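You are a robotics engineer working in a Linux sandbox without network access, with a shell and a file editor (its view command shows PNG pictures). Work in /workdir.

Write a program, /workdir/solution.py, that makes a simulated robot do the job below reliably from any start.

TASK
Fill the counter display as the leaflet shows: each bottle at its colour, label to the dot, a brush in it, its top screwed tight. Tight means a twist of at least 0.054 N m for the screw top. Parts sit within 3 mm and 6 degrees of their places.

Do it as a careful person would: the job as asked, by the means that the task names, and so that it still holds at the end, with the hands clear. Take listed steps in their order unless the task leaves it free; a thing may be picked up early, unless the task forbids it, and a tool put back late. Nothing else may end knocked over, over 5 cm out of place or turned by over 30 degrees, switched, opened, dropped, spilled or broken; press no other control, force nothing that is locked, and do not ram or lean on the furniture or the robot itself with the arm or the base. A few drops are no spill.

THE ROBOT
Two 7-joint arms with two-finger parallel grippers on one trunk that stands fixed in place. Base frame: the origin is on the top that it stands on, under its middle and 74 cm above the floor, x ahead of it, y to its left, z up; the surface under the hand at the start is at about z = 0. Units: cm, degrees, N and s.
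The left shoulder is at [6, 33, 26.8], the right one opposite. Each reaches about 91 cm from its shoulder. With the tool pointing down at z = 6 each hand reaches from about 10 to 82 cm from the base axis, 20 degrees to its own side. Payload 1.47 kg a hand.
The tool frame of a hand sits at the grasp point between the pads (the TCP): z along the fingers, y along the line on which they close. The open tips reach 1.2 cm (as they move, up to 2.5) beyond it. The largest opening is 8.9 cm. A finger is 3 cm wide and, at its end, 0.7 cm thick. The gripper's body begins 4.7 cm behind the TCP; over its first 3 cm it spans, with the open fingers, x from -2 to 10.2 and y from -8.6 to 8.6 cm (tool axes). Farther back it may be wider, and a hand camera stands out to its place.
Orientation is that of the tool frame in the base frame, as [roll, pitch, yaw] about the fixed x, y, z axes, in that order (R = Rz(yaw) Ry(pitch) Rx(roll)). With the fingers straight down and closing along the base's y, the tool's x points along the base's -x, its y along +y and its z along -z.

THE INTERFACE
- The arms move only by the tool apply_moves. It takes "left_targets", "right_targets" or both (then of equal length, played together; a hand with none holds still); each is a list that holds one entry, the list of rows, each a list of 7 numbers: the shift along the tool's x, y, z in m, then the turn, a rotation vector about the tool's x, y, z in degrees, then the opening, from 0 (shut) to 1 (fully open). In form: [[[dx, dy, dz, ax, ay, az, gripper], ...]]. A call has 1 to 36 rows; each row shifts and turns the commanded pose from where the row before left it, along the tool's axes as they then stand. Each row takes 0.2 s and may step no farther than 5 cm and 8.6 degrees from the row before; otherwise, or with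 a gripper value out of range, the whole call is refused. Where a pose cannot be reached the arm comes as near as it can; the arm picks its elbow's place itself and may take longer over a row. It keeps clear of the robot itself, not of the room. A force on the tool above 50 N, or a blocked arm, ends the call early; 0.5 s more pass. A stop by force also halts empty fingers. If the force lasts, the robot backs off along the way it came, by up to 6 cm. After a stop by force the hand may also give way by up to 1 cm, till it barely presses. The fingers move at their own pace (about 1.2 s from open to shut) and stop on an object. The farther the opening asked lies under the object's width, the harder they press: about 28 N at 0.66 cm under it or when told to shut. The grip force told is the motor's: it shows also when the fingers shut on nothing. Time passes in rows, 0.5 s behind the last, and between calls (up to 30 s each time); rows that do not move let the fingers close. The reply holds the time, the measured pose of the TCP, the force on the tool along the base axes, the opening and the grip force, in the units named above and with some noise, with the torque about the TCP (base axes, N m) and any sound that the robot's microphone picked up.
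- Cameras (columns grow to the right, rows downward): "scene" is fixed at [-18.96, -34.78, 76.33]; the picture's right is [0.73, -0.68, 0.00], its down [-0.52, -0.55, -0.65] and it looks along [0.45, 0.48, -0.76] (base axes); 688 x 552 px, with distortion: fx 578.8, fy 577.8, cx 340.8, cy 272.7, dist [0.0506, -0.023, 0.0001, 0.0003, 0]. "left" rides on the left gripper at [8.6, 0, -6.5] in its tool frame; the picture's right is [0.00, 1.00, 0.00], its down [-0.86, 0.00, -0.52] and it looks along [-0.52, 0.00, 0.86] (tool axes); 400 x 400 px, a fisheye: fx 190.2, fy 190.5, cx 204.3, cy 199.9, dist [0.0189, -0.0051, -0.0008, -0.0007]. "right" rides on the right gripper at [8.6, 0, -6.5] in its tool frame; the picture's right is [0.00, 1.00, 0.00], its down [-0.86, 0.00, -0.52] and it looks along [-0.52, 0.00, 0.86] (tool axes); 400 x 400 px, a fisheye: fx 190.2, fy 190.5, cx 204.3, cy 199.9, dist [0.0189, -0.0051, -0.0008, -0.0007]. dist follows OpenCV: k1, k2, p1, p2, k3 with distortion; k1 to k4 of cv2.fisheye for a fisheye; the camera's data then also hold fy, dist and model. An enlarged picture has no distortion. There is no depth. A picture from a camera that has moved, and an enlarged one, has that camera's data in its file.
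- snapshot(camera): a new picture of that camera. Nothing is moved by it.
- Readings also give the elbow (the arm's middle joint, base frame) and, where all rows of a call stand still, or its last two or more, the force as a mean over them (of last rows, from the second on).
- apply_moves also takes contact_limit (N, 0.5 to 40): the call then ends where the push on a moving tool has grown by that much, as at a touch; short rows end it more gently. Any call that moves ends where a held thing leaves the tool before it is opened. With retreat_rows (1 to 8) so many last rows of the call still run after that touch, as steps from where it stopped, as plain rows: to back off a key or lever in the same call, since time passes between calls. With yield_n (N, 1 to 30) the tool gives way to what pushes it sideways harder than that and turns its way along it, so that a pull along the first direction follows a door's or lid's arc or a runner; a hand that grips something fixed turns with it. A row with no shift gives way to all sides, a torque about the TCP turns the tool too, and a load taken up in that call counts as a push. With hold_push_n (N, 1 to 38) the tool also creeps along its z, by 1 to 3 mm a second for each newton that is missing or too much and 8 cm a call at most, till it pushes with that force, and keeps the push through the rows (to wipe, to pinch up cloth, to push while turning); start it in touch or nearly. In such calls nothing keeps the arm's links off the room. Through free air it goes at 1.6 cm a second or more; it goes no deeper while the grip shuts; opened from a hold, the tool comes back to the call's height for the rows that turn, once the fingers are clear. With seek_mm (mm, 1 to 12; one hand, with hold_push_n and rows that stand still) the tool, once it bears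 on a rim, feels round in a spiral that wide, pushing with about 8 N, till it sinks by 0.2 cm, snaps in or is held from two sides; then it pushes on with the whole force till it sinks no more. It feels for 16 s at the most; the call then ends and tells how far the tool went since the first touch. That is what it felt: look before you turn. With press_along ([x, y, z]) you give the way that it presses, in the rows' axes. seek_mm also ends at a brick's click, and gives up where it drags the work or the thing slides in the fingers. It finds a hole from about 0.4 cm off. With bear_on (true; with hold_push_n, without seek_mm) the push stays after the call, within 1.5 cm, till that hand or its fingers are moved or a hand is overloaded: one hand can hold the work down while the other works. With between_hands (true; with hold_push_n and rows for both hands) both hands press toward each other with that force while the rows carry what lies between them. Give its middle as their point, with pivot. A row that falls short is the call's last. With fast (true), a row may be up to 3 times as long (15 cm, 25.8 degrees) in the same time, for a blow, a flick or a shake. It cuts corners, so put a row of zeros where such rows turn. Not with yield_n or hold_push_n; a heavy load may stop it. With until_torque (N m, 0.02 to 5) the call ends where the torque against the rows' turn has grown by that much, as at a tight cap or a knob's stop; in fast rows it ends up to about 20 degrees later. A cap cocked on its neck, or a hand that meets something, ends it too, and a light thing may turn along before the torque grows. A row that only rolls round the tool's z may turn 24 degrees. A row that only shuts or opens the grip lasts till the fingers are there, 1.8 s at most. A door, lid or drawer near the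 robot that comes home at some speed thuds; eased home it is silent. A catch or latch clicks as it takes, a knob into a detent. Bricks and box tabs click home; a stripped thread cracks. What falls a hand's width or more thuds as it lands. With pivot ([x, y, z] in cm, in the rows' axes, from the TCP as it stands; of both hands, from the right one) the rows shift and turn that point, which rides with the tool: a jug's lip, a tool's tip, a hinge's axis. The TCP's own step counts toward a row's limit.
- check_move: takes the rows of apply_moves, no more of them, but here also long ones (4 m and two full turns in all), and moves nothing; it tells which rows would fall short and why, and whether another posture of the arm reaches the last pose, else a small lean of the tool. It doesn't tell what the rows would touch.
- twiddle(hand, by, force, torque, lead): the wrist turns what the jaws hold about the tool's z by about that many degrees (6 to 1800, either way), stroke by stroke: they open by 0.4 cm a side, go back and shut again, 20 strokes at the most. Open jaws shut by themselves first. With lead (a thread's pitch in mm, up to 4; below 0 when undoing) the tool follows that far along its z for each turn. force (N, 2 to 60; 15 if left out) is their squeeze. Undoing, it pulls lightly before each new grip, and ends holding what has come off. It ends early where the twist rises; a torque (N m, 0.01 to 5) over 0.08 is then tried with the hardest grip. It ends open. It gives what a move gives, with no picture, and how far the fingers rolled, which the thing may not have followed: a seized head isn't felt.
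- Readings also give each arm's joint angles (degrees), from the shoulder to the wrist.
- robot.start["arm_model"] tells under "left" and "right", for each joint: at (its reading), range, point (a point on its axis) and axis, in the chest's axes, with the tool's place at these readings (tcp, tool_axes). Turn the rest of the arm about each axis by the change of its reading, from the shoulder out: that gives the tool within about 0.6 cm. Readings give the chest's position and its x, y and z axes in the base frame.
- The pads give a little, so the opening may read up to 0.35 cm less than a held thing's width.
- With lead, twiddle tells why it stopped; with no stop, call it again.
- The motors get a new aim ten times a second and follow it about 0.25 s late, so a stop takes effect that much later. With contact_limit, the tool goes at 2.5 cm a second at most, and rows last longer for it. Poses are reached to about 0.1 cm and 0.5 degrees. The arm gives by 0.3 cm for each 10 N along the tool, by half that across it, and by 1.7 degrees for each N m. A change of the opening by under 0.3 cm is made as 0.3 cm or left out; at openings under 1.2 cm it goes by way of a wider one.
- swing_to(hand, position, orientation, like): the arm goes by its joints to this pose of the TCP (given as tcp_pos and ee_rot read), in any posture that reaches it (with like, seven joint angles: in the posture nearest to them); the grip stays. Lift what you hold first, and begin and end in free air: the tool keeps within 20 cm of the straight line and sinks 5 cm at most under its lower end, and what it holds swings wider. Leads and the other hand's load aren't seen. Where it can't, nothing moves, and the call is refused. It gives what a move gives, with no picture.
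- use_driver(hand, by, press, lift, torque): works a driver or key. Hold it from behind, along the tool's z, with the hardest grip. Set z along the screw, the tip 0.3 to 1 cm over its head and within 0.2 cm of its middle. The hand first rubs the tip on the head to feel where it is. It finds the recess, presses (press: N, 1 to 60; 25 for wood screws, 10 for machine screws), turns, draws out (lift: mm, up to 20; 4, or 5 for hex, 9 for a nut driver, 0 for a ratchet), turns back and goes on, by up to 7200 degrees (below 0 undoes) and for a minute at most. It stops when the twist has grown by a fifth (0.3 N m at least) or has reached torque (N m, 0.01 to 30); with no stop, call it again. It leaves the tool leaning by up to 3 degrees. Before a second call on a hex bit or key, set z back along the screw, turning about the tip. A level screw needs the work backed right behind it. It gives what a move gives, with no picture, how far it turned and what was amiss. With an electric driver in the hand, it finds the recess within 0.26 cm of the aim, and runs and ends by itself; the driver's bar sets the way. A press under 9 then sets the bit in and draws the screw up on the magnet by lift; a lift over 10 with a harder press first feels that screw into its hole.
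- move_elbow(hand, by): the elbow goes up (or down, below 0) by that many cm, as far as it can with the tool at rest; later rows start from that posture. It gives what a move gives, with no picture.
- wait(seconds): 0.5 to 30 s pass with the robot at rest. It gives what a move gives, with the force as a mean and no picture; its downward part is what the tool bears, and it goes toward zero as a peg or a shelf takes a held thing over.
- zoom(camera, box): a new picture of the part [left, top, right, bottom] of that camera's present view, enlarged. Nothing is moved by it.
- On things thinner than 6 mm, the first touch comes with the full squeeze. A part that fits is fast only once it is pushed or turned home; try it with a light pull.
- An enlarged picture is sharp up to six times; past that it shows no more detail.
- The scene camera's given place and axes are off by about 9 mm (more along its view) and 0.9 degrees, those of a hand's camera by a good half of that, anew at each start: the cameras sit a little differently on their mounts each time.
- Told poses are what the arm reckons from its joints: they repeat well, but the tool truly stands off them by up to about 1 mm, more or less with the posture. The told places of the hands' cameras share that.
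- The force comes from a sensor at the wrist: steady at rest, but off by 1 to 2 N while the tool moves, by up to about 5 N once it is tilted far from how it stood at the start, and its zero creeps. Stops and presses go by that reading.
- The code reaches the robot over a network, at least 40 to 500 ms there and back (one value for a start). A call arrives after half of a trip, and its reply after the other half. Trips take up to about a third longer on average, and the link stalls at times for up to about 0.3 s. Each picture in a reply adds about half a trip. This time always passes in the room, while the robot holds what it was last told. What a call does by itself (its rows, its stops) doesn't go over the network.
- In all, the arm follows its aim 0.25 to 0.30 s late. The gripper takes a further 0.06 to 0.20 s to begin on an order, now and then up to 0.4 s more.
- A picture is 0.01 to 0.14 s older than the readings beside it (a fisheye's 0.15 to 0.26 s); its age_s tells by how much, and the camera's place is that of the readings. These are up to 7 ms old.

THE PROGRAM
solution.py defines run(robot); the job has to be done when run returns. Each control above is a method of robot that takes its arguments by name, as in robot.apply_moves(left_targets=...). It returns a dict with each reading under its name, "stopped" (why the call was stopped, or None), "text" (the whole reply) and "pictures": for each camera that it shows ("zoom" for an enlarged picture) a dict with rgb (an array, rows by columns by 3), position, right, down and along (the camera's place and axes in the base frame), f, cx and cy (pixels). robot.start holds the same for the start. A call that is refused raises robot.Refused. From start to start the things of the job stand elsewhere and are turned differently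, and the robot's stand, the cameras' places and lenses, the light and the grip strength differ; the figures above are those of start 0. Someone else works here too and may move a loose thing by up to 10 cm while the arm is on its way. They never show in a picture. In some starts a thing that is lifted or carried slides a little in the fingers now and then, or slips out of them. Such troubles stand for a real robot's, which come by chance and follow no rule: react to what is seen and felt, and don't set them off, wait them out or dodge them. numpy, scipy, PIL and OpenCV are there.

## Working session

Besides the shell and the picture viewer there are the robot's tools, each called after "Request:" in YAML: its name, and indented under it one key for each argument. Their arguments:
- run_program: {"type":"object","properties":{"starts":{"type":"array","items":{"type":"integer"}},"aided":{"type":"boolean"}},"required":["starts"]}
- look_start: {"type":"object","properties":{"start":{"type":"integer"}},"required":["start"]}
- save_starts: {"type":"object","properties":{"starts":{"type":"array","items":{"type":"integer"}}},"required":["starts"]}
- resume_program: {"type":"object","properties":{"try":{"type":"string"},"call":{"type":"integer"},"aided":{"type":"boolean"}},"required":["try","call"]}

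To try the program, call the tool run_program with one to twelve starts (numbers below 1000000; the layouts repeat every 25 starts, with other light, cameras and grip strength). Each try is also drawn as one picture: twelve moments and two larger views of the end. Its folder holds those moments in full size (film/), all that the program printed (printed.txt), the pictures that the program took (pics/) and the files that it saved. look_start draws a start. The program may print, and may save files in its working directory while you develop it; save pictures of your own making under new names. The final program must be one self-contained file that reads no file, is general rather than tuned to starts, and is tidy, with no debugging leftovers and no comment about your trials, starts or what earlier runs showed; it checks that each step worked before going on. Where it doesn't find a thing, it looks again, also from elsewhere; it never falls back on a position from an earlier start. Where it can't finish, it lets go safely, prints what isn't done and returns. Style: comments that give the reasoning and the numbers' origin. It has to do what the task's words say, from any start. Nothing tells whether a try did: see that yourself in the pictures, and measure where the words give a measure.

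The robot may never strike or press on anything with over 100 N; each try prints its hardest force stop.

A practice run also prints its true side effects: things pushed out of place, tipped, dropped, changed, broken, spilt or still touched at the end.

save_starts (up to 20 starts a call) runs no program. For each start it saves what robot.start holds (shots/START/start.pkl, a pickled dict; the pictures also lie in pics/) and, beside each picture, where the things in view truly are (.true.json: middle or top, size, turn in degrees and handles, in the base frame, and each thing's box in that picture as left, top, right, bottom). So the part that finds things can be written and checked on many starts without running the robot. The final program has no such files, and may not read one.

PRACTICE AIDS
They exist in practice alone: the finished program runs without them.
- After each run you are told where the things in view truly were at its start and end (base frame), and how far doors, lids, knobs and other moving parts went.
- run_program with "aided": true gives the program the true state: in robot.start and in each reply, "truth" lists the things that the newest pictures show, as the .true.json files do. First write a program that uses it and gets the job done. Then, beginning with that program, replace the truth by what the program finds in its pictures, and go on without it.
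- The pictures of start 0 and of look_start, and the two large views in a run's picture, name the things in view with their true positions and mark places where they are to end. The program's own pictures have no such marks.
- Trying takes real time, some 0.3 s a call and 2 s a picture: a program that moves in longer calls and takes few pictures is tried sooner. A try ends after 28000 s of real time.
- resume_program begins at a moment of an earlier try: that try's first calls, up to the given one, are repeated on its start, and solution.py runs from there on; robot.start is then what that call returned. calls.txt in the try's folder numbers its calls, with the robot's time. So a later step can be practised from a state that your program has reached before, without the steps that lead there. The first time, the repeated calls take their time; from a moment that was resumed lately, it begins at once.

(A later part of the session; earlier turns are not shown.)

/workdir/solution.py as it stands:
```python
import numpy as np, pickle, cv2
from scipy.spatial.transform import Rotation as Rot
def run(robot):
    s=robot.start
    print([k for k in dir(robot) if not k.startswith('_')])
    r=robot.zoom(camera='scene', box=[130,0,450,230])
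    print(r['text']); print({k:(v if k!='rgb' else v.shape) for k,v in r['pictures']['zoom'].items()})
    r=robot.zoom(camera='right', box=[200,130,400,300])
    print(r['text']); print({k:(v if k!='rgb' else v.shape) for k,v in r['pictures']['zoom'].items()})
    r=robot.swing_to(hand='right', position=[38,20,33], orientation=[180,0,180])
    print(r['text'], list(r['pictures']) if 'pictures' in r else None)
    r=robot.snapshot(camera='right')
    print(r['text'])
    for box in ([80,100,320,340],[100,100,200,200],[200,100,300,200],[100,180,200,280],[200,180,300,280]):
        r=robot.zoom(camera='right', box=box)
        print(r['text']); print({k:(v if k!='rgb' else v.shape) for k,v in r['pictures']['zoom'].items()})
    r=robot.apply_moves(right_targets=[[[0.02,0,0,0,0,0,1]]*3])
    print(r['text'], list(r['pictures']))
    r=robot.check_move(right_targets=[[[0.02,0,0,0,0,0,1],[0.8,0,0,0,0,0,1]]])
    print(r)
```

View /workdir/runs/004_start14/film.png

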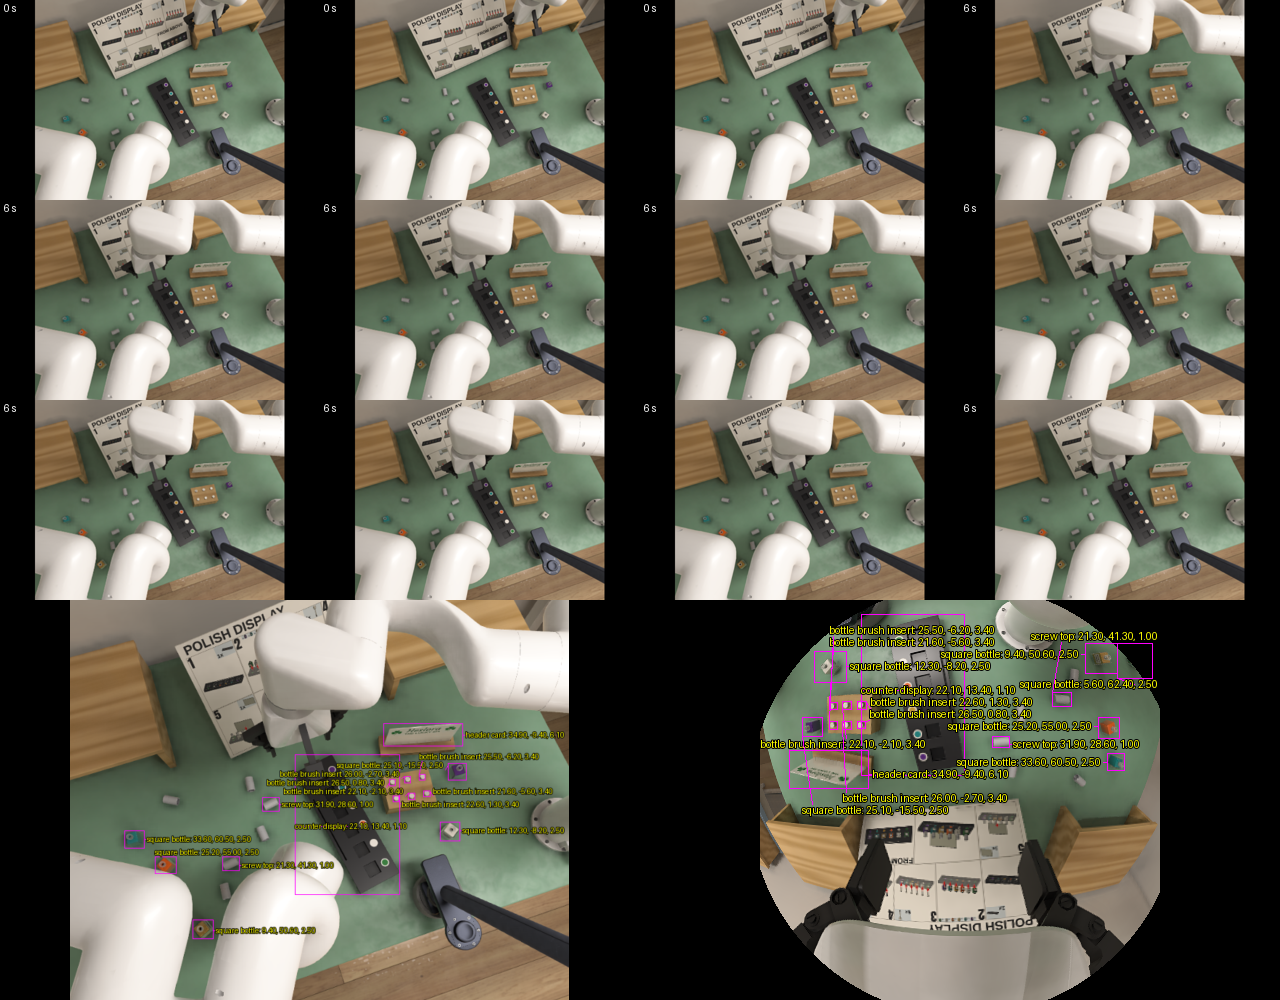

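```bash
cd /workdir; python3 -c "
import cv2,numpy as np
p='runs/004_start14/pics/'
a=cv2.imread(p+'001_zoom.png'); cv2.imwrite('view/a.png',cv2.resize(a,None,fx=2,fy=2,interpolation=cv2.INTER_CUBIC))
im=[cv2.imread(p+f'00{i}_zoom.png') for i in (6,7,8,9)]
cv2.imwrite('view/b.png',cv2.resize(cv2.rotate(np.vstack([np.hstack(im[:2]),np.hstack(im[2:])]),cv2.ROTATE_180),None,fx=1.5,fy=1.5,interpolation=cv2.INTER_CUBIC))
"
```

```text
(no output)
```

View /workdir/view/a.png

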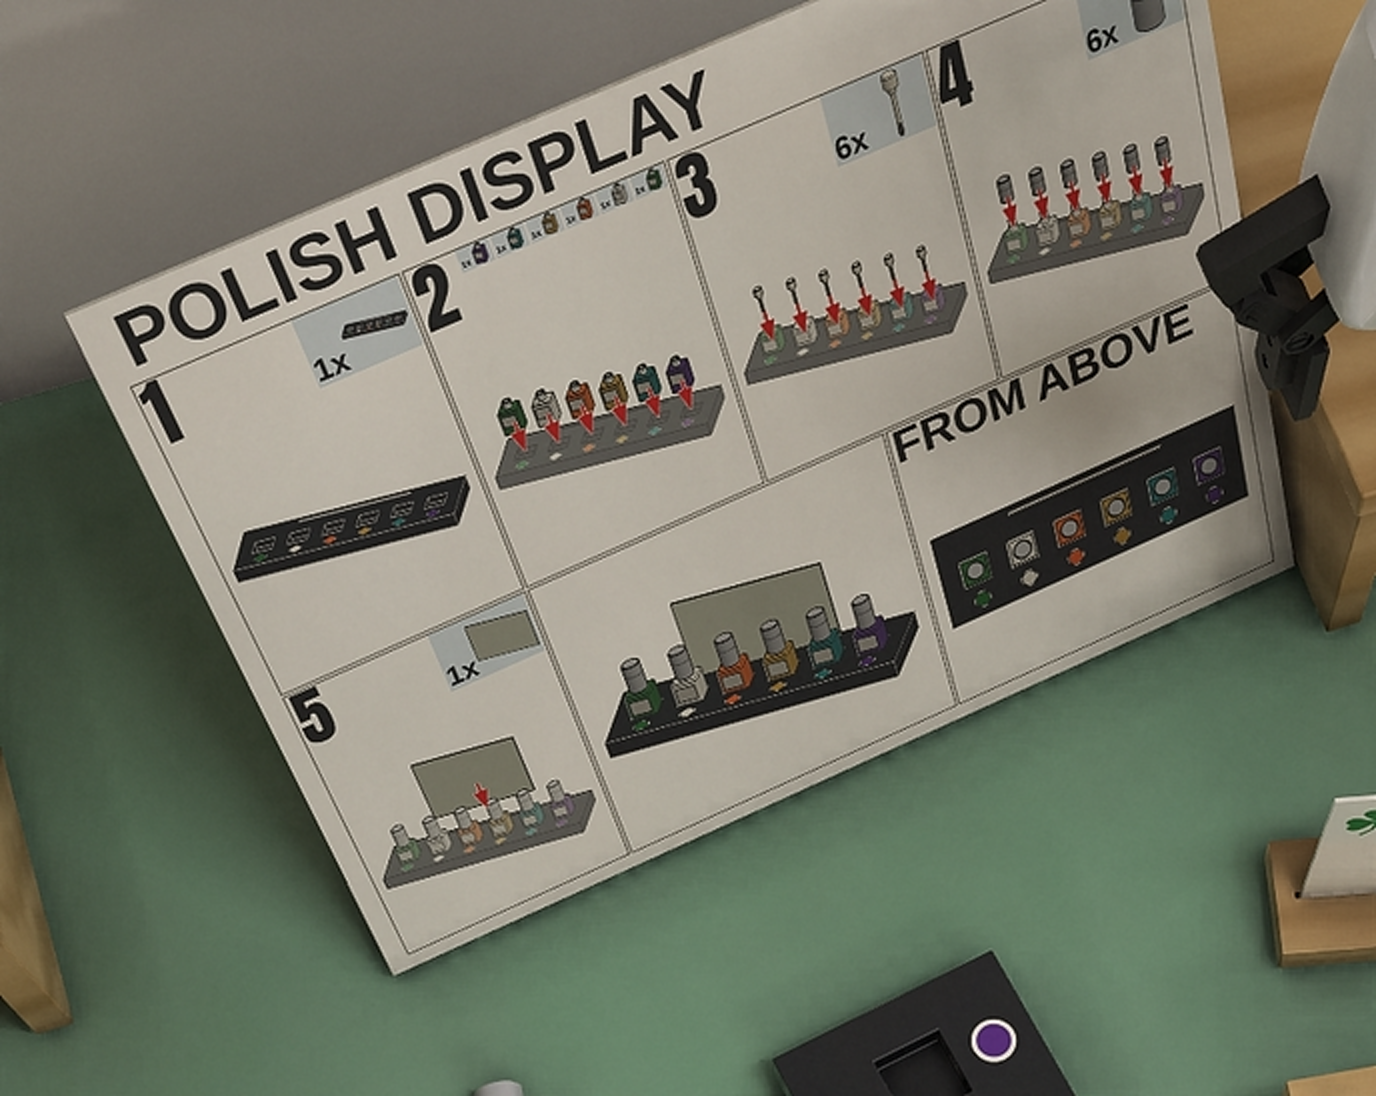

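View /workdir/view/b.png

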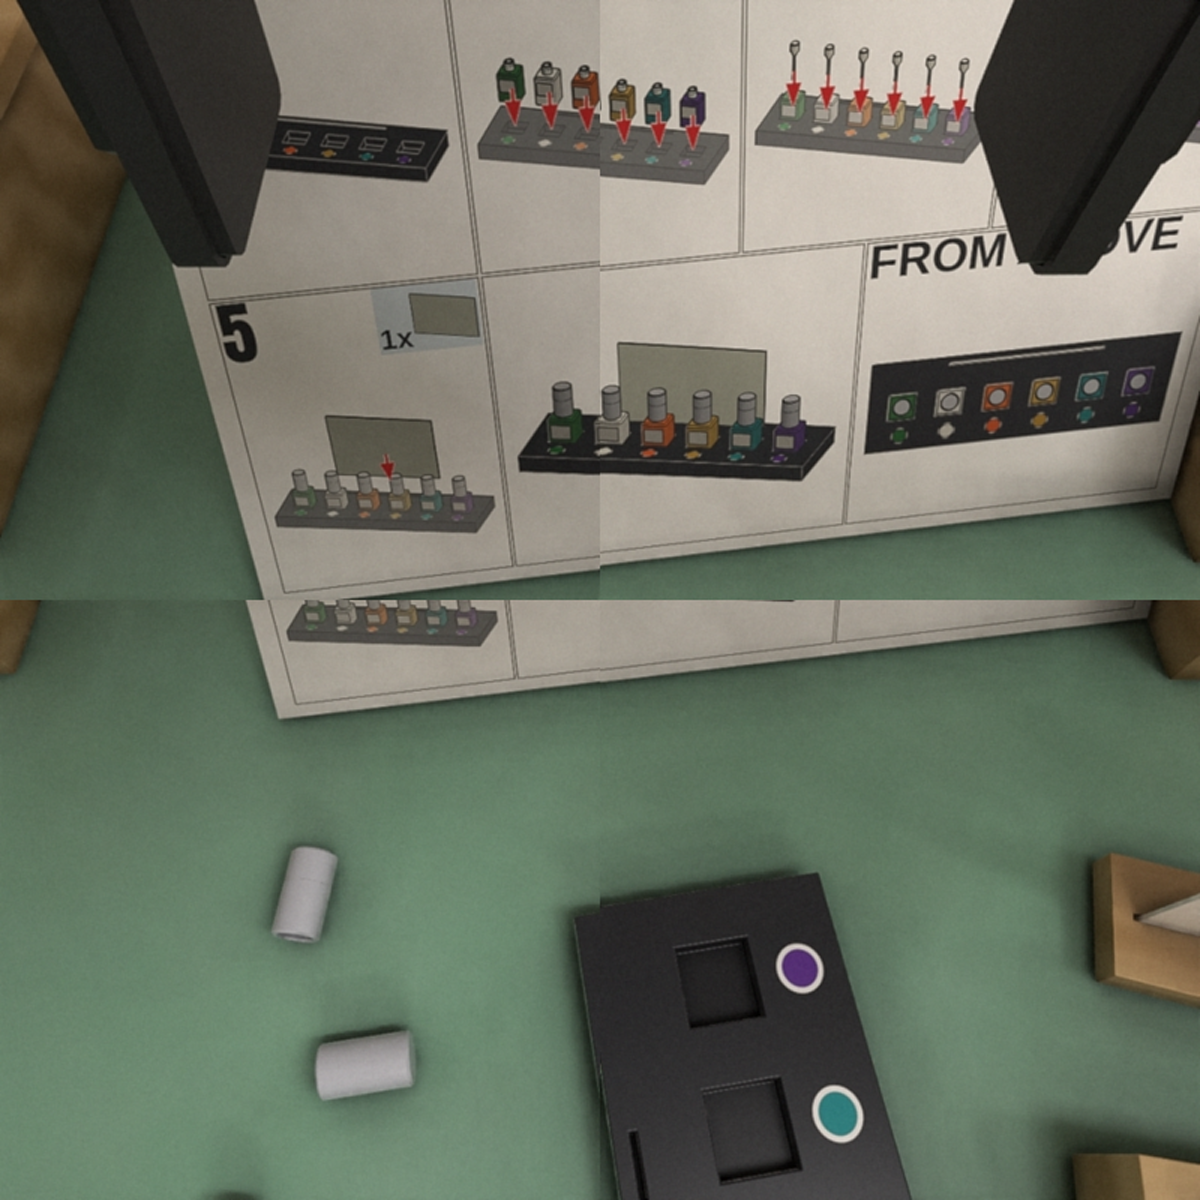

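```bash
mkdir -p /workdir/dev; cd /workdir; cat > dev/xlib.py <<'EOF'
import numpy as np, pickle, cv2, time
from scipy.spatial.transform import Rotation as Rot
A=np.array
def pose(r,h): return A(r[h+'_tcp_pos'],float), Rot.from_euler('xyz',r[h+'_ee_rot'],degrees=True).as_matrix()
def down(yaw,tilt=0):
    # yaw: direction of the tool's x (camera side); tilt>0 lifts the camera
    return Rot.from_euler('z',yaw,degrees=True).as_matrix()@np.diag([1.,-1,-1])@Rot.from_euler('y',tilt,degrees=True).as_matrix()
class X:
    def __init__(s,robot):
        s.robot=robot; s.r=robot.start; s.g={h:min(1,s.r[h+'_gripper_width']/8.88) for h in('left','right')}; s.log=[]
    def upd(s,r):
        if 'left_tcp_pos' in r: s.r=r
        return r
    def show(s,h,tag=''):
        r=s.r; print(tag,'t',r['time'],r[h+'_tcp_pos'],r[h+'_ee_rot'],'F',r[h+'_wrist_force'],'T',r[h+'_ft_torque'],'w',r[h+'_gripper_width'],r[h+'_finger_force'],r['stopped'],[l for l in r['text'].split('\n') if not l.startswith(('left_','right_','chest','time','head','left joints','right joints'))])
    def rows(s,h,p,R,step=4,ang=8,frm=None):
        p0,R0=frm or pose(s.r,h); p=A(p,float); R=R0 if R is None else R
        rv=Rot.from_matrix(R0.T@R).as_rotvec()
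        n=int(max(1,np.ceil(np.linalg.norm(p-p0)/step),np.ceil(np.degrees(np.linalg.norm(rv))/ang)))
        out=[]
        for i in range(n):
            Ri=R0@Rot.from_rotvec(rv*i/n).as_matrix()
            out.append([*(Ri.T@(p-p0)/n/100),*np.degrees(rv/n),s.g[h]])
        return [[float(v) for v in o] for o in out]
    def move(s,h,p,R=None,step=4,ang=8,**k):
        rows=s.rows(h,p,R,step,ang)
        for i in range(0,len(rows),36):
            r=s.upd(s.robot.apply_moves(**{h+'_targets':[rows[i:i+36]]},**k))
            if r['stopped']: break
        return r
    def grip(s,h,w):
        s.g[h]=float(np.clip(w/8.88,0,1)); return s.upd(s.robot.apply_moves(**{h+'_targets':[[[0,0,0,0,0,0,s.g[h]]]]}))
    def swing(s,h,p,R,**k):
        return s.upd(s.robot.swing_to(hand=h,position=[float(v) for v in p],orientation=[float(v) for v in Rot.from_matrix(R).as_euler('xyz',degrees=True)],**k))
    def snap(s,h,tag=''):
        r=s.robot.snapshot(camera=h); s.log.append((tag,h,r['pictures'][h],{k:v for k,v in s.r.items() if k!='pictures'},r.get('truth'))); return r
    def zoom(s,h,box,tag=''):
        r=s.robot.zoom(camera=h,box=[int(round(b)) for b in box]); s.log.append((tag,h,r['pictures']['zoom'],{k:v for k,v in s.r.items() if k!='pictures'},r.get('truth'))); return r
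    def zoomat(s,h,P,half=32,tag=''):
        p,R=pose(s.r,h); c=p+R@A([8.6,0,-6.5]); d=R.T@(A(P,float)-c)
        v=A([d[1],d@A([-.857,0,-.515]),d@A([-.515,0,.857])]); rr=np.hypot(v[0],v[1]); th=np.arctan2(rr,v[2])
        u=A([202,200])+190*th*v[:2]/max(rr,1e-9)
        u=np.clip(u,half,400-half)
        return s.zoom(h,[u[0]-half,u[1]-half,u[0]+half,u[1]+half],tag)
    def save(s,n='log.pkl'): pickle.dump(s.log,open(n,'wb'))
def things(r,name):
    t=r['truth']; t=t['things'] if isinstance(t,dict) else t
    return [x for x in t if x['name']==name]
EOF
cat > dev/e1.py <<'EOF'
def run(robot):
    x=X(robot); t0=time.time()
    print(robot.start['truth'])
    h='right'
    def look(P,yaw,dist,tilt=0,tag='',half=32):
        R=down(yaw,tilt); al=R@A([-.515,0,.857]); 
        # keep the thing 15 degrees above the optical axis
        d=R@A([-.28,0,.96]); c=A(P)-d*dist; p=c-R@A([8.6,0,-6.5])
        print(tag,p)
        x.move(h,p+[0,0,0],R); x.show(h,tag); x.zoomat(h,P,half,tag)
    x.move(h,[25,-22,28],down(180))
    x.snap(h,'over')
    look([25.1,-36.4,2.5],180,20,0,'bottle')
    x.move(h,[25,-22,28],down(180))
    look([23,-24,5],180,20,0,'rack',50)
    x.move(h,[25,-10,20],down(180))
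    look([23.5,-7,2],180,18,0,'disp',50)
    look([23.5,-7,2],180,18,0,'disp',90)
    x.zoomat(h,[23.9,-8,2.2],30,'pocket')
    x.zoomat(h,[27,-8,2.2],30,'slot')
    r=x.zoomat(h,[35.6,-29.7,5],50,'card')
    r=x.zoomat(h,[23,-24,4],35,'rack')
    r=x.zoomat(h,[9.7,-12.7,3],30,'white')
    print(r['truth'])
    x.grip(h,2.8); x.snap(h,'w28'); x.show(h)
    x.grip(h,1.2); x.snap(h,'w12'); x.show(h)
    x.grip(h,0); x.snap(h,'w0'); x.show(h)
    x.save(); print(time.time()-t0)
EOF
cat dev/xlib.py dev/e1.py > solution.py
cat > dev/mont.py <<'EOF'
import sys,glob,cv2,numpy as np
def mont(files,out,cols=4,size=400,labels=None):
    ims=[]
    for i,f in enumerate(files):
        im=cv2.imread(f) if isinstance(f,str) else f
        k=size/max(im.shape[:2]); im=cv2.resize(im,None,fx=k,fy=k,interpolation=cv2.INTER_CUBIC if k>1 else cv2.INTER_AREA)
        c=np.zeros((size,size,3),np.uint8); c[:im.shape[0],:im.shape[1]]=im[:size,:size]
        t=labels[i] if labels else (f.split('/')[-1][:-4] if isinstance(f,str) else str(i))
        cv2.putText(c,t,(4,16),0,.5,(0,255,255),1); ims.append(c)
    while len(ims)%cols: ims.append(np.zeros_like(ims[0]))
    cv2.imwrite(out,np.vstack([np.hstack(ims[i:i+cols]) for i in range(0,len(ims),cols)]))
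if __name__=='__main__':
    d=sorted(glob.glob(f'/workdir/runs/{int(sys.argv[1]):03d}_*'))[0]
    fs=sorted(glob.glob(d+'/pics/*.png'),key=lambda f:int(f.split('/')[-1].split('_')[0])); fs=[f for f in fs if '/000_' not in f]
    a,b=(int(sys.argv[2]),int(sys.argv[3])) if len(sys.argv)>3 else (0,9999)
    fs=[f for f in fs if a<=int(f.split('/')[-1].split('_')[0])<=b]
    mont(fs,'/workdir/view/a.png',int(sys.argv[4]) if len(sys.argv)>4 else 4,int(sys.argv[5]) if len(sys.argv)>5 else 400)
EOF
```

```text
(no output)
```

Request:
run_program:
  starts: [13]
  aided: true

```text
start 13: the program ran to its end; ended at 22 s after 23 calls; force stops 0; side effects: none; picture: runs/005_start13/film.png
truly, at the start (base frame, cm): counter display middle [23.2, -0.6, 1.1], turned -85.0 degrees; square bottle middle [12.9, 40.9, 2.5], turned 80.0 degrees; bottle brush insert middle [22.5, -21.0, 3.4], turned -99.0 degrees; square bottle middle [9.7, -12.7, 2.5], turned 169.0 degrees; bottle brush insert middle [22.0, -24.5, 3.4], turned -99.0 degrees; square bottle middle [14.5, 27.6, 2.5], turned -159.0 degrees; bottle brush insert middle [21.4, -27.9, 3.4], turned -99.0 degrees; square bottle middle [21.1, 33.4, 2.5], turned -99.0 degrees; bottle brush insert middle [26.5, -21.6, 3.4], turned -99.0 degrees; square bottle middle [15.7, 34.8, 2.5], turned 4.0 degrees; bottle brush insert middle [25.9, -25.1, 3.4], turned -99.0 degrees; square bottle middle [25.1, -36.4, 2.5], turned -23.0 degrees; bottle brush insert middle [25.4, -28.6, 3.4], turned -99.0 degrees; header card middle [35.6, -29.7, 6.1], turned -88.0 degrees; screw top middle [12.5, 10.0, 1.0], turned 140.0 degrees; screw top middle [12.5, 21.7, 1.7], turned -62.0 degrees
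truly, at the end (base frame, cm): counter display middle [23.2, -0.6, 1.1], turned -85.0 degrees; square bottle middle [12.9, 40.9, 2.5], turned 80.0 degrees; bottle brush insert middle [22.5, -21.0, 3.4], turned -99.0 degrees; square bottle middle [9.7, -12.7, 2.5], turned 169.0 degrees; bottle brush insert middle [22.0, -24.5, 3.4], turned -99.0 degrees; square bottle middle [14.5, 27.6, 2.5], turned -159.0 degrees; bottle brush insert middle [21.4, -27.9, 3.4], turned -99.0 degrees; square bottle middle [21.1, 33.4, 2.5], turned -99.0 degrees; bottle brush insert middle [26.5, -21.6, 3.4], turned -99.0 degrees; square bottle middle [15.7, 34.8, 2.5], turned 4.0 degrees; bottle brush insert middle [25.9, -25.1, 3.4], turned -99.0 degrees; square bottle middle [25.1, -36.4, 2.5], turned -23.0 degrees; bottle brush insert middle [25.4, -28.6, 3.4], turned -99.0 degrees; header card middle [35.6, -29.7, 6.1], turned -88.0 degrees; screw top middle [12.5, 10.0, 1.0], turned 140.0 degrees; screw top middle [12.5, 21.7, 1.7], turned -62.0 degrees
'name': 'counter display', 'centre': [23.2, -0.6, 1.1], 'size': [32.0, 10.0, 2.2], 'yaw': -85.0, 'tilt': 0, 'foot_top_z': [0.0, 2.2]}, {'name': 'square bottle', 'centre': [12.9, 40.9, 2.5], 'size': [2.8, 2.8, 4.9], 'yaw': 80.0, 'tilt': 0, 'foot_top_z': [0.0, 4.9]}, {'name': 'bottle brush insert', 'centre': [22.5, -21.0, 3.4], 'size': [1.2, 1.2, 5.2], 'yaw': -99.0, 'tilt': 0, 'foot_top_z': [0.8, 6.0]}, {'name': 'square bottle', 'centre': [9.7, -12.7, 2.5], 'size': [2.8, 2.8, 4.9], 'yaw': 169.0, 'tilt': 0, 'foot_top_z': [0.0, 4.9]}, {'name': 'bottle brush insert', 'centre': [22.0, -24.5, 3.4], 'size': [1.2, 1.2, 5.2], 'yaw': -99.0, 'tilt': 0, 'foot_top_z': [0.8, 6.0]}, {'name': 'square bottle', 'centre': [14.5, 27.6, 2.5], 'size': [2.8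, 2.8, 4.9], 'yaw': -159.0, 'tilt': 0, 'foot_top_z': [0.0, 4.9]}, {'name': 'bottle brush insert', 'centre': [21.4, -27.9, 3.4], 'size': [1.2, 1.2, 5.2], 'yaw': -99.0, 'tilt': 0, 'foot_top_z': [0.8, 6.0]}, {'name': 'square bottle', 'centre': [21.1, 33.4, 2.5], 'size': [2.8, 2.8, 4.9], 'yaw': -99.0, 'tilt': 0, 'foot_top_z': [0.0, 4.9]}, {'name': 'bottle brush insert', 'centre': [26.5, -21.6, 3.4], 'size': [1.2, 1.2, 5.2], 'yaw': -99.0, 'tilt': 0, 'foot_top_z': [0.8, 6.0]}, {'name': 'square bottle', 'centre': [15.7, 34.8, 2.5], 'size': [2.8, 2.8, 4.9], 'yaw': 4.0, 'tilt': 0, 'foot_top_z': [0.0, 4.9]}, {'name': 'bottle brush insert', 'centre': [25.9, -25.1, 3.4], 'size': [1.2, 1.2, 5.2], 'yaw': -99.0, 'tilt': 0, 'foot_top_z': [0.8, 6.0]}, {'name': 'square bottle', 'centre': [25.1, -36.4, 2.5], 'size': [2.8, 2.8, 4.9], 'yaw': -23.0, 'tilt': 0, 'foot_top_z': [0.0, 4.9]}, {'name': 'bottle brush insert', 'centre': [25.4, -28.6, 3.4], 'size': [1.2, 1.2, 5.2], 'yaw': -99.0, 'tilt': 0, 'foot_top_z': [0.8, 6.0]}, {'name': 'header card', 'centre': [35.6, -29.7, 6.1], 'size': [16.0, 0.2, 11.0], 'yaw': -88.0, 'tilt': 1, 'foot_top_z': [0.6, 11.6]}, {'name': 'screw top', 'centre': [12.5, 10.0, 1.0], 'size': [1.9, 1.9, 3.4], 'yaw': 140.0, 'tilt': 90, 'foot_top_z': [0.0, 1.9]}, {'name': 'screw top', 'centre': [12.5, 21.7, 1.7], 'size': [1.9, 1.9, 3.4], 'yaw': -62.0, 'tilt': 0, 'foot_top_z': [0.0, 3.4]}]
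 t 18.7 [27.1, -7.03, 12.77] [-179.9, -0.2, -179.9] F [0.0, -0.2, -0.1] T [0.03, 0.0, -0.01] w 2.8 0.0 None []
 t 20.4 [27.11, -7.07, 12.77] [-179.9, -0.2, -179.9] F [0.0, -0.1, 0.1] T [0.01, 0.0, 0.0] w 1.2 0.1 None []
 t 21.9 [27.11, -7.07, 12.76] [-179.9, -0.2, -179.9] F [0.0, 0.3, 0.1] T [-0.04, 0.0, 0.0] w 0.0 21.2 None []
10.148190259933472
```

```bash
cd /workdir; python3 dev/mont.py 5 0 999 4 480; ls runs/005*; cut -c1-300 runs/005*/printed.txt; cat runs/005*/calls.txt | tr '\n' ';'
```

```text
calls.txt
film
film.png
log.pkl
pics
printed.txt
solution.py
[{'name': 'counter display', 'centre': [23.2, -0.6, 1.1], 'size': [32.0, 10.0, 2.2], 'yaw': -85.0, 'tilt': 0, 'foot_top_z': [0.0, 2.2]}, {'name': 'square bottle', 'centre': [12.9, 40.9, 2.5], 'size': [2.8, 2.8, 4.9], 'yaw': 80.0, 'tilt': 0, 'foot_top_z': [0.0, 4.9]}, {'name': 'bottle brush insert', 
bottle [ 28.1 -36.4  15.2]
bottle t 4.5 [28.03, -36.3, 15.2] [179.8, -0.6, -179.9] F [0.1, 0.0, 0.1] T [0.0, 0.02, 0.0] w 8.88 0.0 None []
rack [ 26.  -24.   17.7]
rack t 8.0 [25.95, -24.0, 17.65] [179.6, -0.1, 179.9] F [0.1, -0.2, 0.3] T [0.02, 0.01, 0.0] w 8.88 0.0 None []
disp [27.06 -7.   12.78]
disp t 12.7 [26.88, -6.86, 12.8] [-180.0, 0.1, 180.0] F [0.0, -0.2, 0.0] T [0.03, 0.0, -0.01] w 8.88 0.1 None []
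disp [27.06 -7.   12.78]
disp t 14.0 [27.12, -7.04, 12.78] [-180.0, 0.1, 180.0] F [-0.1, 0.2, 0.1] T [-0.03, -0.01, -0.01] w 8.88 0.1 None []
[{'name': 'counter display', 'centre': [23.2, -0.6, 1.1], 'size': [32.0, 10.0, 2.2], 'yaw': -85.0, 'tilt': 0, 'foot_top_z': [0.0, 2.2]}, {'name': 'square bottle', 'centre': [12.9, 40.9, 2.5], 'size': [2.8, 2.8, 4.9], 'yaw': 80.0, 'tilt': 0, 'foot_top_z': [0.0, 4.9]}, {'name': 'bottle brush insert', 
 t 18.7 [27.1, -7.03, 12.77] [-179.9, -0.2, -179.9] F [0.0, -0.2, -0.1] T [0.03, 0.0, -0.01] w 2.8 0.0 None []
 t 20.4 [27.11, -7.07, 12.77] [-179.9, -0.2, -179.9] F [0.0, -0.1, 0.1] T [0.01, 0.0, 0.0] w 1.2 0.1 None []
 t 21.9 [27.11, -7.07, 12.76] [-179.9, -0.2, -179.9] F [0.0, 0.3, 0.1] T [-0.04, 0.0, 0.0] w 0.0 21.2 None []
10.148190259933472
1 2.5 s apply_moves;2 2.7 s snapshot;3 4.5 s apply_moves;4 4.7 s zoom;5 6.6 s apply_moves;6 8.0 s apply_moves;7 8.2 s zoom;8 10.6 s apply_moves;9 12.7 s apply_moves;10 12.9 s zoom;11 14.0 s apply_moves;12 14.2 s zoom;13 14.5 s zoom;14 14.9 s zoom;15 15.2 s zoom;16 15.6 s zoom;17 15.9 s zoom;18 18.7 s apply_moves;19 18.9 s snapshot;20 20.4 s apply_moves;21 20.7 s snapshot;22 21.9 s apply_moves;23 22.1 s snapshot;
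```

View /workdir/view/a.png

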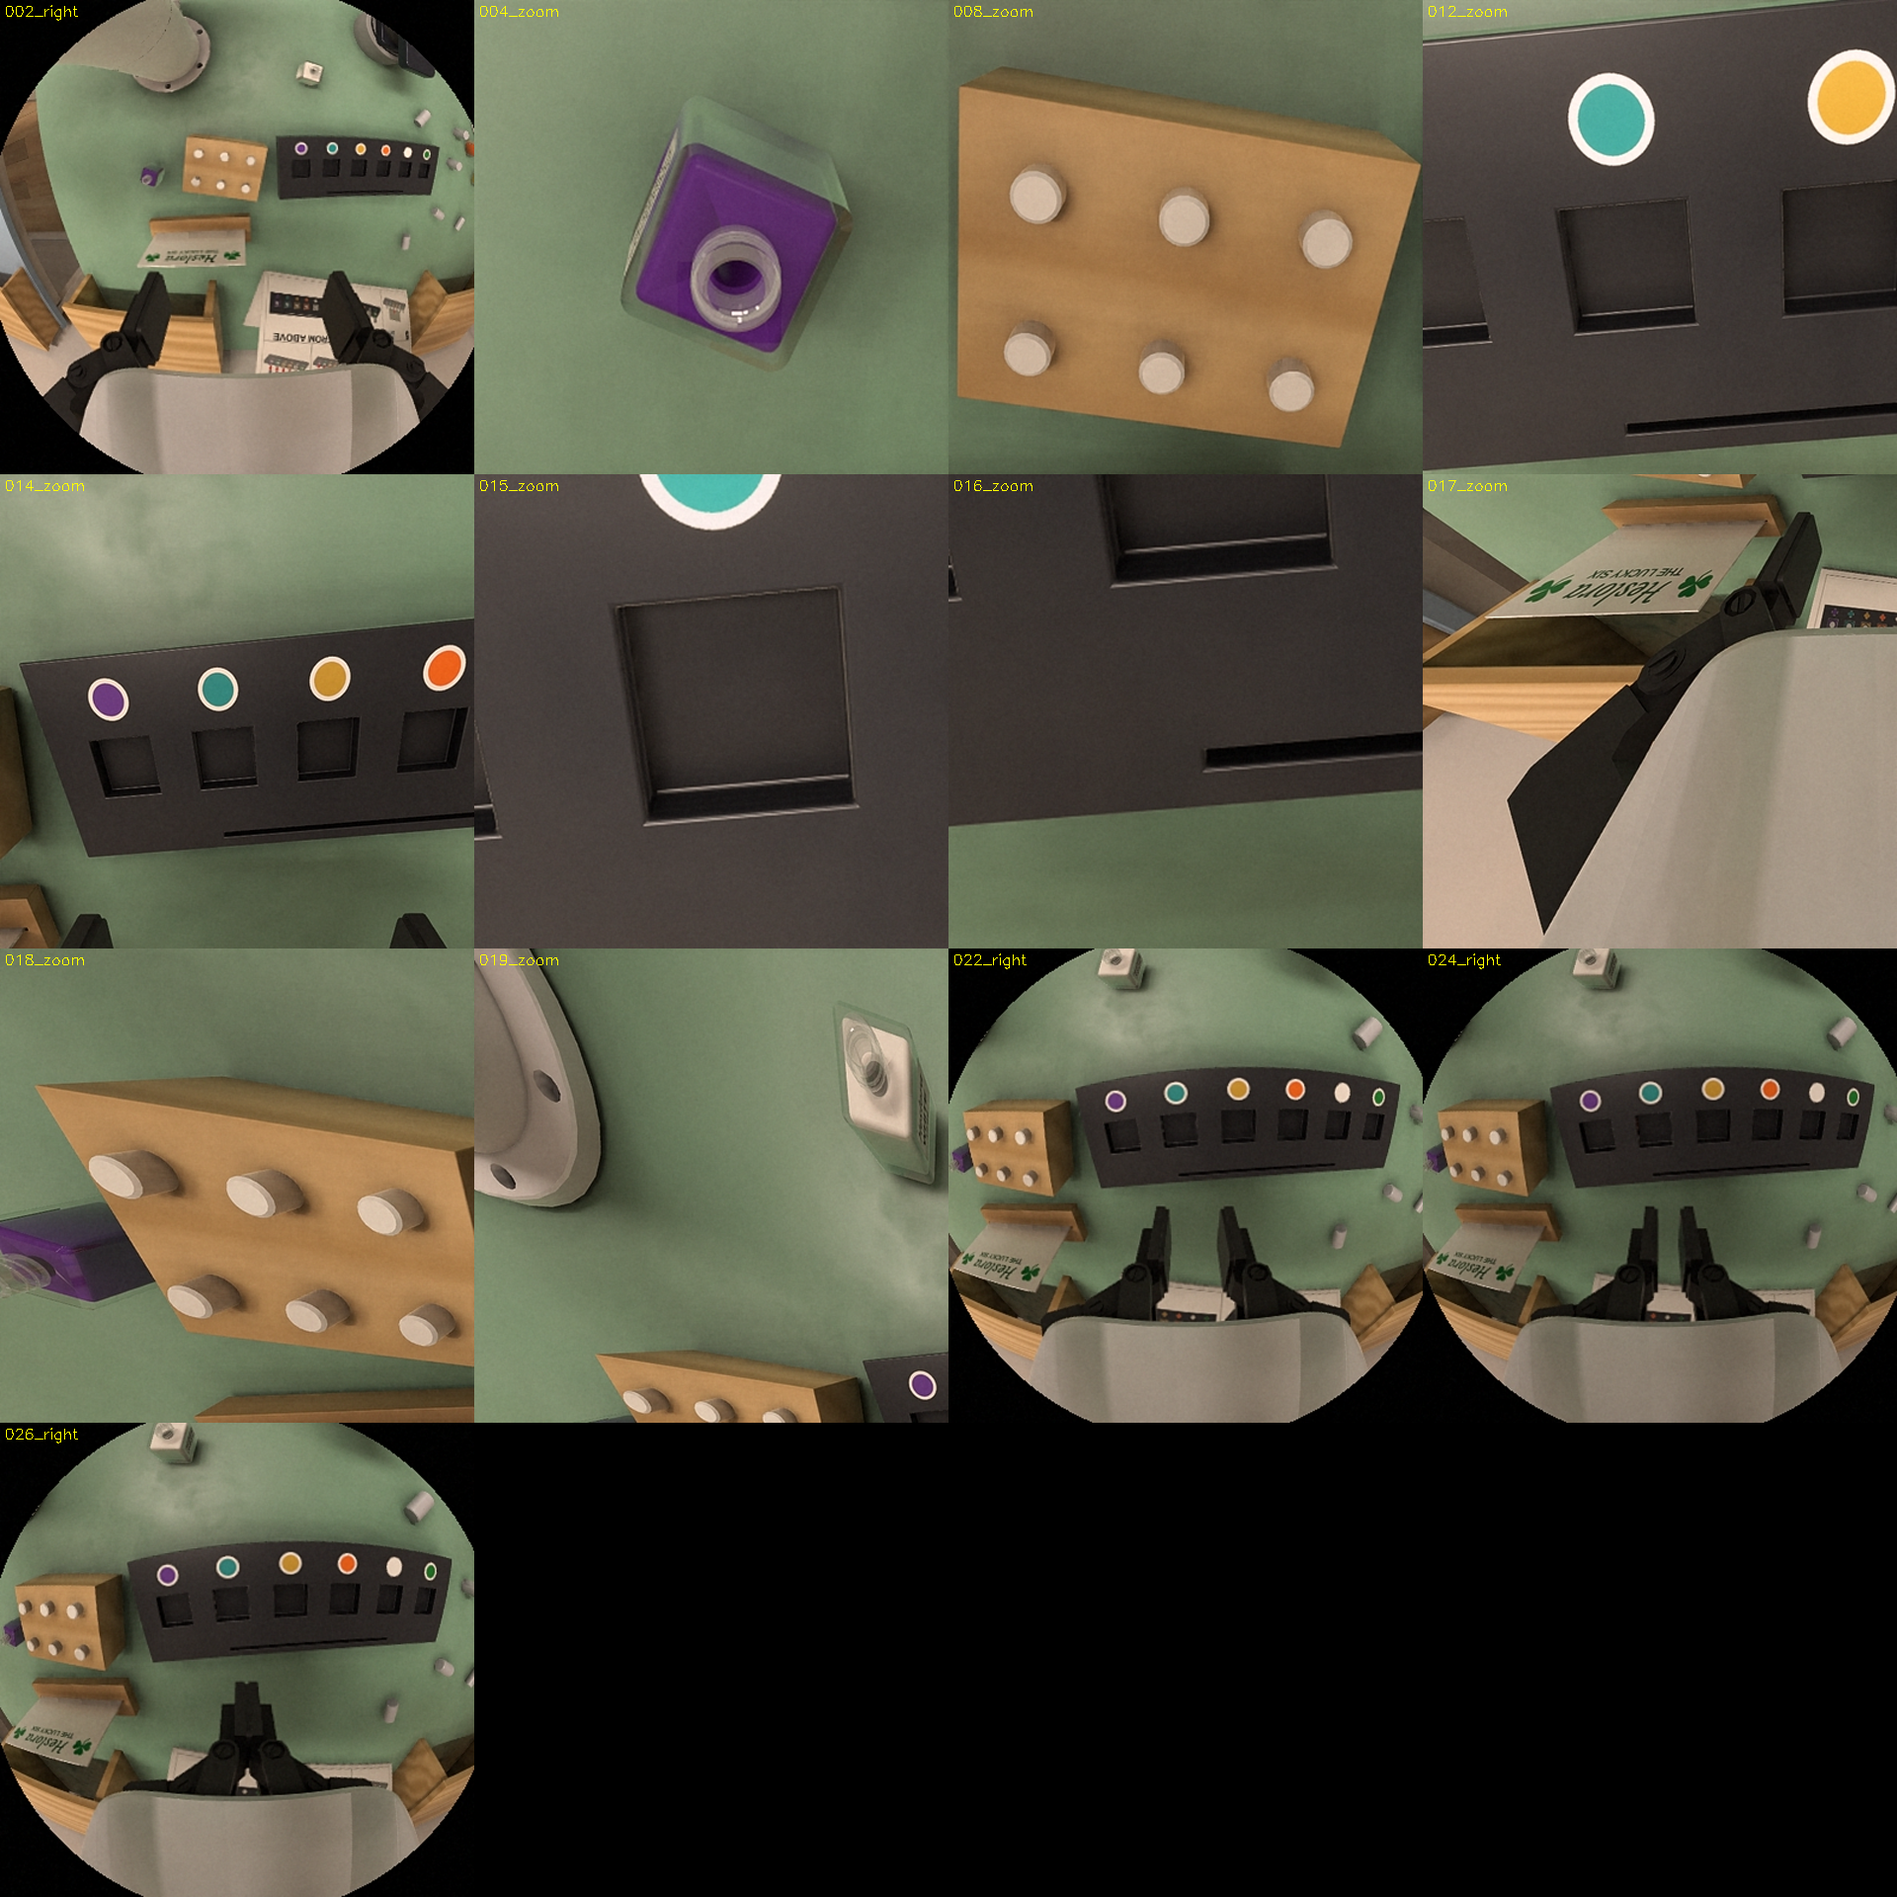

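```bash
cd /workdir; cat > dev/e2.py <<'EOF'
def run(robot):
    x=X(robot); t0=time.time()
    def still(h,n=1): x.upd(robot.apply_moves(**{h+'_targets':[[[0,0,0,0,0,0,x.g[h]]]*n]}))
    h='right'
    x.swing(h,[25,-22,28],down(180)); x.show(h,'swing'); still(h); x.show(h)
    cmd=(A([25,-22,28.]),down(180))
    for p,R in [([25,-10,20],down(180)),([25,-5,15],down(140,10)),([25,-5,12],down(140,10)),([25.1,-5,12],down(140,10)),([25.1,-5.03,12],down(140,10)),([25,-22,28],down(180))]:
        rows=x.rows(h,p,R,frm=cmd); cmd=(A(p,float),R)
        x.upd(robot.apply_moves(right_targets=[rows])); x.show(h,str(p))
        for i in range(2): still(h); x.show(h,'   ')
    C=A([23.2-2.7,-0.6,2.2])
    for h in('right','left'):
        o='left' if h=='right' else 'right'; sg=1 if h=='left' else -1
        x.swing(o,[25,-sg*55,30],down(180))
        for yaw,tilt,dist,off in [(180,0,24,0),(180,-20,18,5),(180,20,18,-5),(180+sg*60,0,22,0),(180+sg*90,-15,17,5),(180+sg*135,0,20,-4),(180+sg*180,0,22,0),(180+sg*180,-25,17,3),(180-sg*50,0,18,0)]:
            R=down(yaw,tilt); d=R@A([-.4,0,.92]); c=C+[0,off,0]-d*dist; p=c-R@A([8.6,0,-6.5])
            try: x.swing(h,p,R)
            except robot.Refused as e: print('refused',p,e); continue
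            still(h); x.show(h,'cal')
            x.snap(h,'cal')
            x.zoomat(h,C+[0.4,-4.8,0],70,'cal'); x.zoomat(h,C+[-.4,4.8,0],70,'cal')
    x.save(); print(time.time()-t0)
EOF
cat dev/xlib.py dev/e2.py > solution.py
```

```text
(no output)
```

Request:
run_program:
  starts: [13]

```text
start 13: the program ran to its end; ended at 102 s after 108 calls; force stops 0; side effects: none; picture: runs/006_start13/film.png
truly, at the start (base frame, cm): counter display middle [23.2, -0.6, 1.1], turned -85.0 degrees; square bottle middle [12.9, 40.9, 2.5], turned 80.0 degrees; bottle brush insert middle [22.5, -21.0, 3.4], turned -99.0 degrees; square bottle middle [9.7, -12.7, 2.5], turned 169.0 degrees; bottle brush insert middle [22.0, -24.5, 3.4], turned -99.0 degrees; square bottle middle [14.5, 27.6, 2.5], turned -159.0 degrees; bottle brush insert middle [21.4, -27.9, 3.4], turned -99.0 degrees; square bottle middle [21.1, 33.4, 2.5], turned -99.0 degrees; bottle brush insert middle [26.5, -21.6, 3.4], turned -99.0 degrees; square bottle middle [15.7, 34.8, 2.5], turned 4.0 degrees; bottle brush insert middle [25.9, -25.1, 3.4], turned -99.0 degrees; square bottle middle [25.1, -36.4, 2.5], turned -23.0 degrees; bottle brush insert middle [25.4, -28.6, 3.4], turned -99.0 degrees; header card middle [35.6, -29.7, 6.1], turned -88.0 degrees; screw top middle [12.5, 10.0, 1.0], turned 140.0 degrees; screw top middle [12.5, 21.7, 1.7], turned -62.0 degrees
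truly, at the end (base frame, cm): counter display middle [23.2, -0.6, 1.1], turned -85.0 degrees; bottle brush insert middle [22.5, -21.0, 3.4], turned -99.0 degrees; square bottle middle [9.7, -12.7, 2.5], turned 169.0 degrees; bottle brush insert middle [22.0, -24.5, 3.4], turned -99.0 degrees; square bottle middle [14.5, 27.6, 2.5], turned -159.0 degrees; bottle brush insert middle [21.4, -27.9, 3.4], turned -99.0 degrees; square bottle middle [21.1, 33.4, 2.5], turned -99.0 degrees; bottle brush insert middle [26.5, -21.6, 3.4], turned -99.0 degrees; bottle brush insert middle [25.9, -25.1, 3.4], turned -99.0 degrees; square bottle middle [25.1, -36.4, 2.5], turned -23.0 degrees; bottle brush insert middle [25.4, -28.6, 3.4], turned -99.0 degrees; header card middle [35.6, -29.7, 6.1], turned -88.0 degrees; screw top middle [12.5, 10.0, 1.0], turned 140.0 degrees; screw top middle [12.5, 21.7, 1.7], turned -62.0 degrees; screw top middle [19.3, 21.4, 1.7], turned -123.0 degrees; screw top middle [31.2, 21.8, 1.0], turned 70.0 degrees
e []
    t 19.0 [25.14, -5.04, 11.99] [-180.0, -10.1, 140.0] F [-0.1, 0.0, -0.2] T [0.0, 0.0, -0.01] w 8.88 0.1 None []
[25, -22, 28] t 20.9 [24.95, -22.01, 27.96] [179.7, 0.2, 179.8] F [0.0, -0.3, -0.4] T [0.03, 0.01, 0.0] w 8.88 0.1 None []
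    t 21.8 [24.96, -22.03, 27.99] [-180.0, 0.1, 179.7] F [0.1, 0.0, -0.2] T [0.0, 0.02, -0.01] w 8.88 0.1 None []
    t 22.8 [24.96, -22.04, 27.98] [-180.0, 0.1, 179.7] F [0.1, 0.1, -0.1] T [-0.01, 0.03, -0.01] w 8.88 0.1 None []
cal t 30.6 [19.5, -0.61, 17.76] [-180.0, 0.1, -179.8] F [0.1, 0.0, 0.0] T [-0.01, 0.02, 0.0] w 8.88 0.0 None []
cal t 34.0 [18.33, 4.38, 12.12] [-179.9, 20.1, -179.8] F [-0.1, 0.0, 0.2] T [-0.02, 0.0, -0.02] w 8.88 0.2 None []
cal t 38.6 [25.28, -5.62, 11.18] [-179.8, -20.0, -179.9] F [0.1, 0.3, -0.2] T [-0.03, 0.03, 0.01] w 8.88 0.0 None []
cal t 43.0 [20.39, -0.46, 15.9] [179.8, 0.0, 120.0] F [0.2, 0.2, 0.0] T [-0.03, 0.03, 0.0] w 8.88 0.0 None []
refused [20.5         5.02693958 11.49443633] it found no way there; nothing moved
cal t 47.2 [20.05, -5.01, 14.11] [-179.8, 0.0, 45.1] F [-0.1, 0.2, 0.1] T [-0.02, -0.01, -0.01] w 8.88 0.1 None []
cal t 50.9 [20.68, -0.64, 15.91] [-179.8, 0.2, 0.1] F [-0.1, -0.2, 0.0] T [0.02, -0.01, 0.0] w 8.88 0.2 None []
cal t 54.8 [22.74, 2.42, 11.21] [-179.8, 24.9, 0.2] F [0.1, -0.1, -0.3] T [0.02, 0.05, -0.01] w 8.88 0.1 None []
cal t 59.9 [21.43, 0.48, 12.31] [-180.0, 0.0, -129.8] F [-0.1, 0.1, 0.1] T [-0.02, -0.01, -0.01] w 8.88 0.0 None []
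cal t 69.4 [19.48, -0.64, 17.77] [180.0, 0.2, -179.7] F [0.3, 0.2, 0.4] T [-0.03, 0.05, 0.01] w 8.88 0.2 None []
cal t 72.8 [18.36, 4.39, 12.13] [-180.0, 19.9, -180.0] F [0.1, 0.2, -0.1] T [-0.04, 0.0, 0.01] w 8.88 0.0 None []
cal t 76.4 [25.25, -5.54, 11.14] [180.0, -20.0, -179.8] F [0.1, 0.1, 0.1] T [-0.02, 0.02, 0.0] w 8.88 0.1 None []
cal t 80.8 [20.45, -0.77, 15.96] [-179.9, -0.1, -120.0] F [0.0, 0.0, 0.1] T [-0.02, 0.0, 0.01] w 8.88 0.0 None []
cal t 84.5 [20.48, 3.77, 11.5] [-179.8, 15.1, -89.9] F [-0.2, 0.1, 0.0] T [-0.02, -0.02, 0.0] w 8.88 0.1 None []
cal t 88.3 [20.05, -4.18, 14.07] [179.8, 0.1, -45.0] F [0.0, 0.1, 0.3] T [-0.02, 0.01, 0.01] w 8.88 0.0 None []
cal t 92.0 [20.68, -0.64, 15.95] [180.0, 0.2, 0.0] F [0.2, -0.1, 0.2] T [0.01, 0.04, 0.01] w 8.88 0.1 None []
cal t 95.3 [22.7, 2.38, 11.22] [179.8, 24.8, -0.1] F [0.3, 0.1, 0.0] T [-0.01, 0.04, 0.01] w 8.88 0.0 None []
cal t 100.7 [21.38, -1.67, 12.24] [-179.9, -0.1, 130.1] F [0.3, -0.1, 0.3] T [0.01, 0.06, 0.01] w 8.88 0.0 None []
54.775357723236084
```

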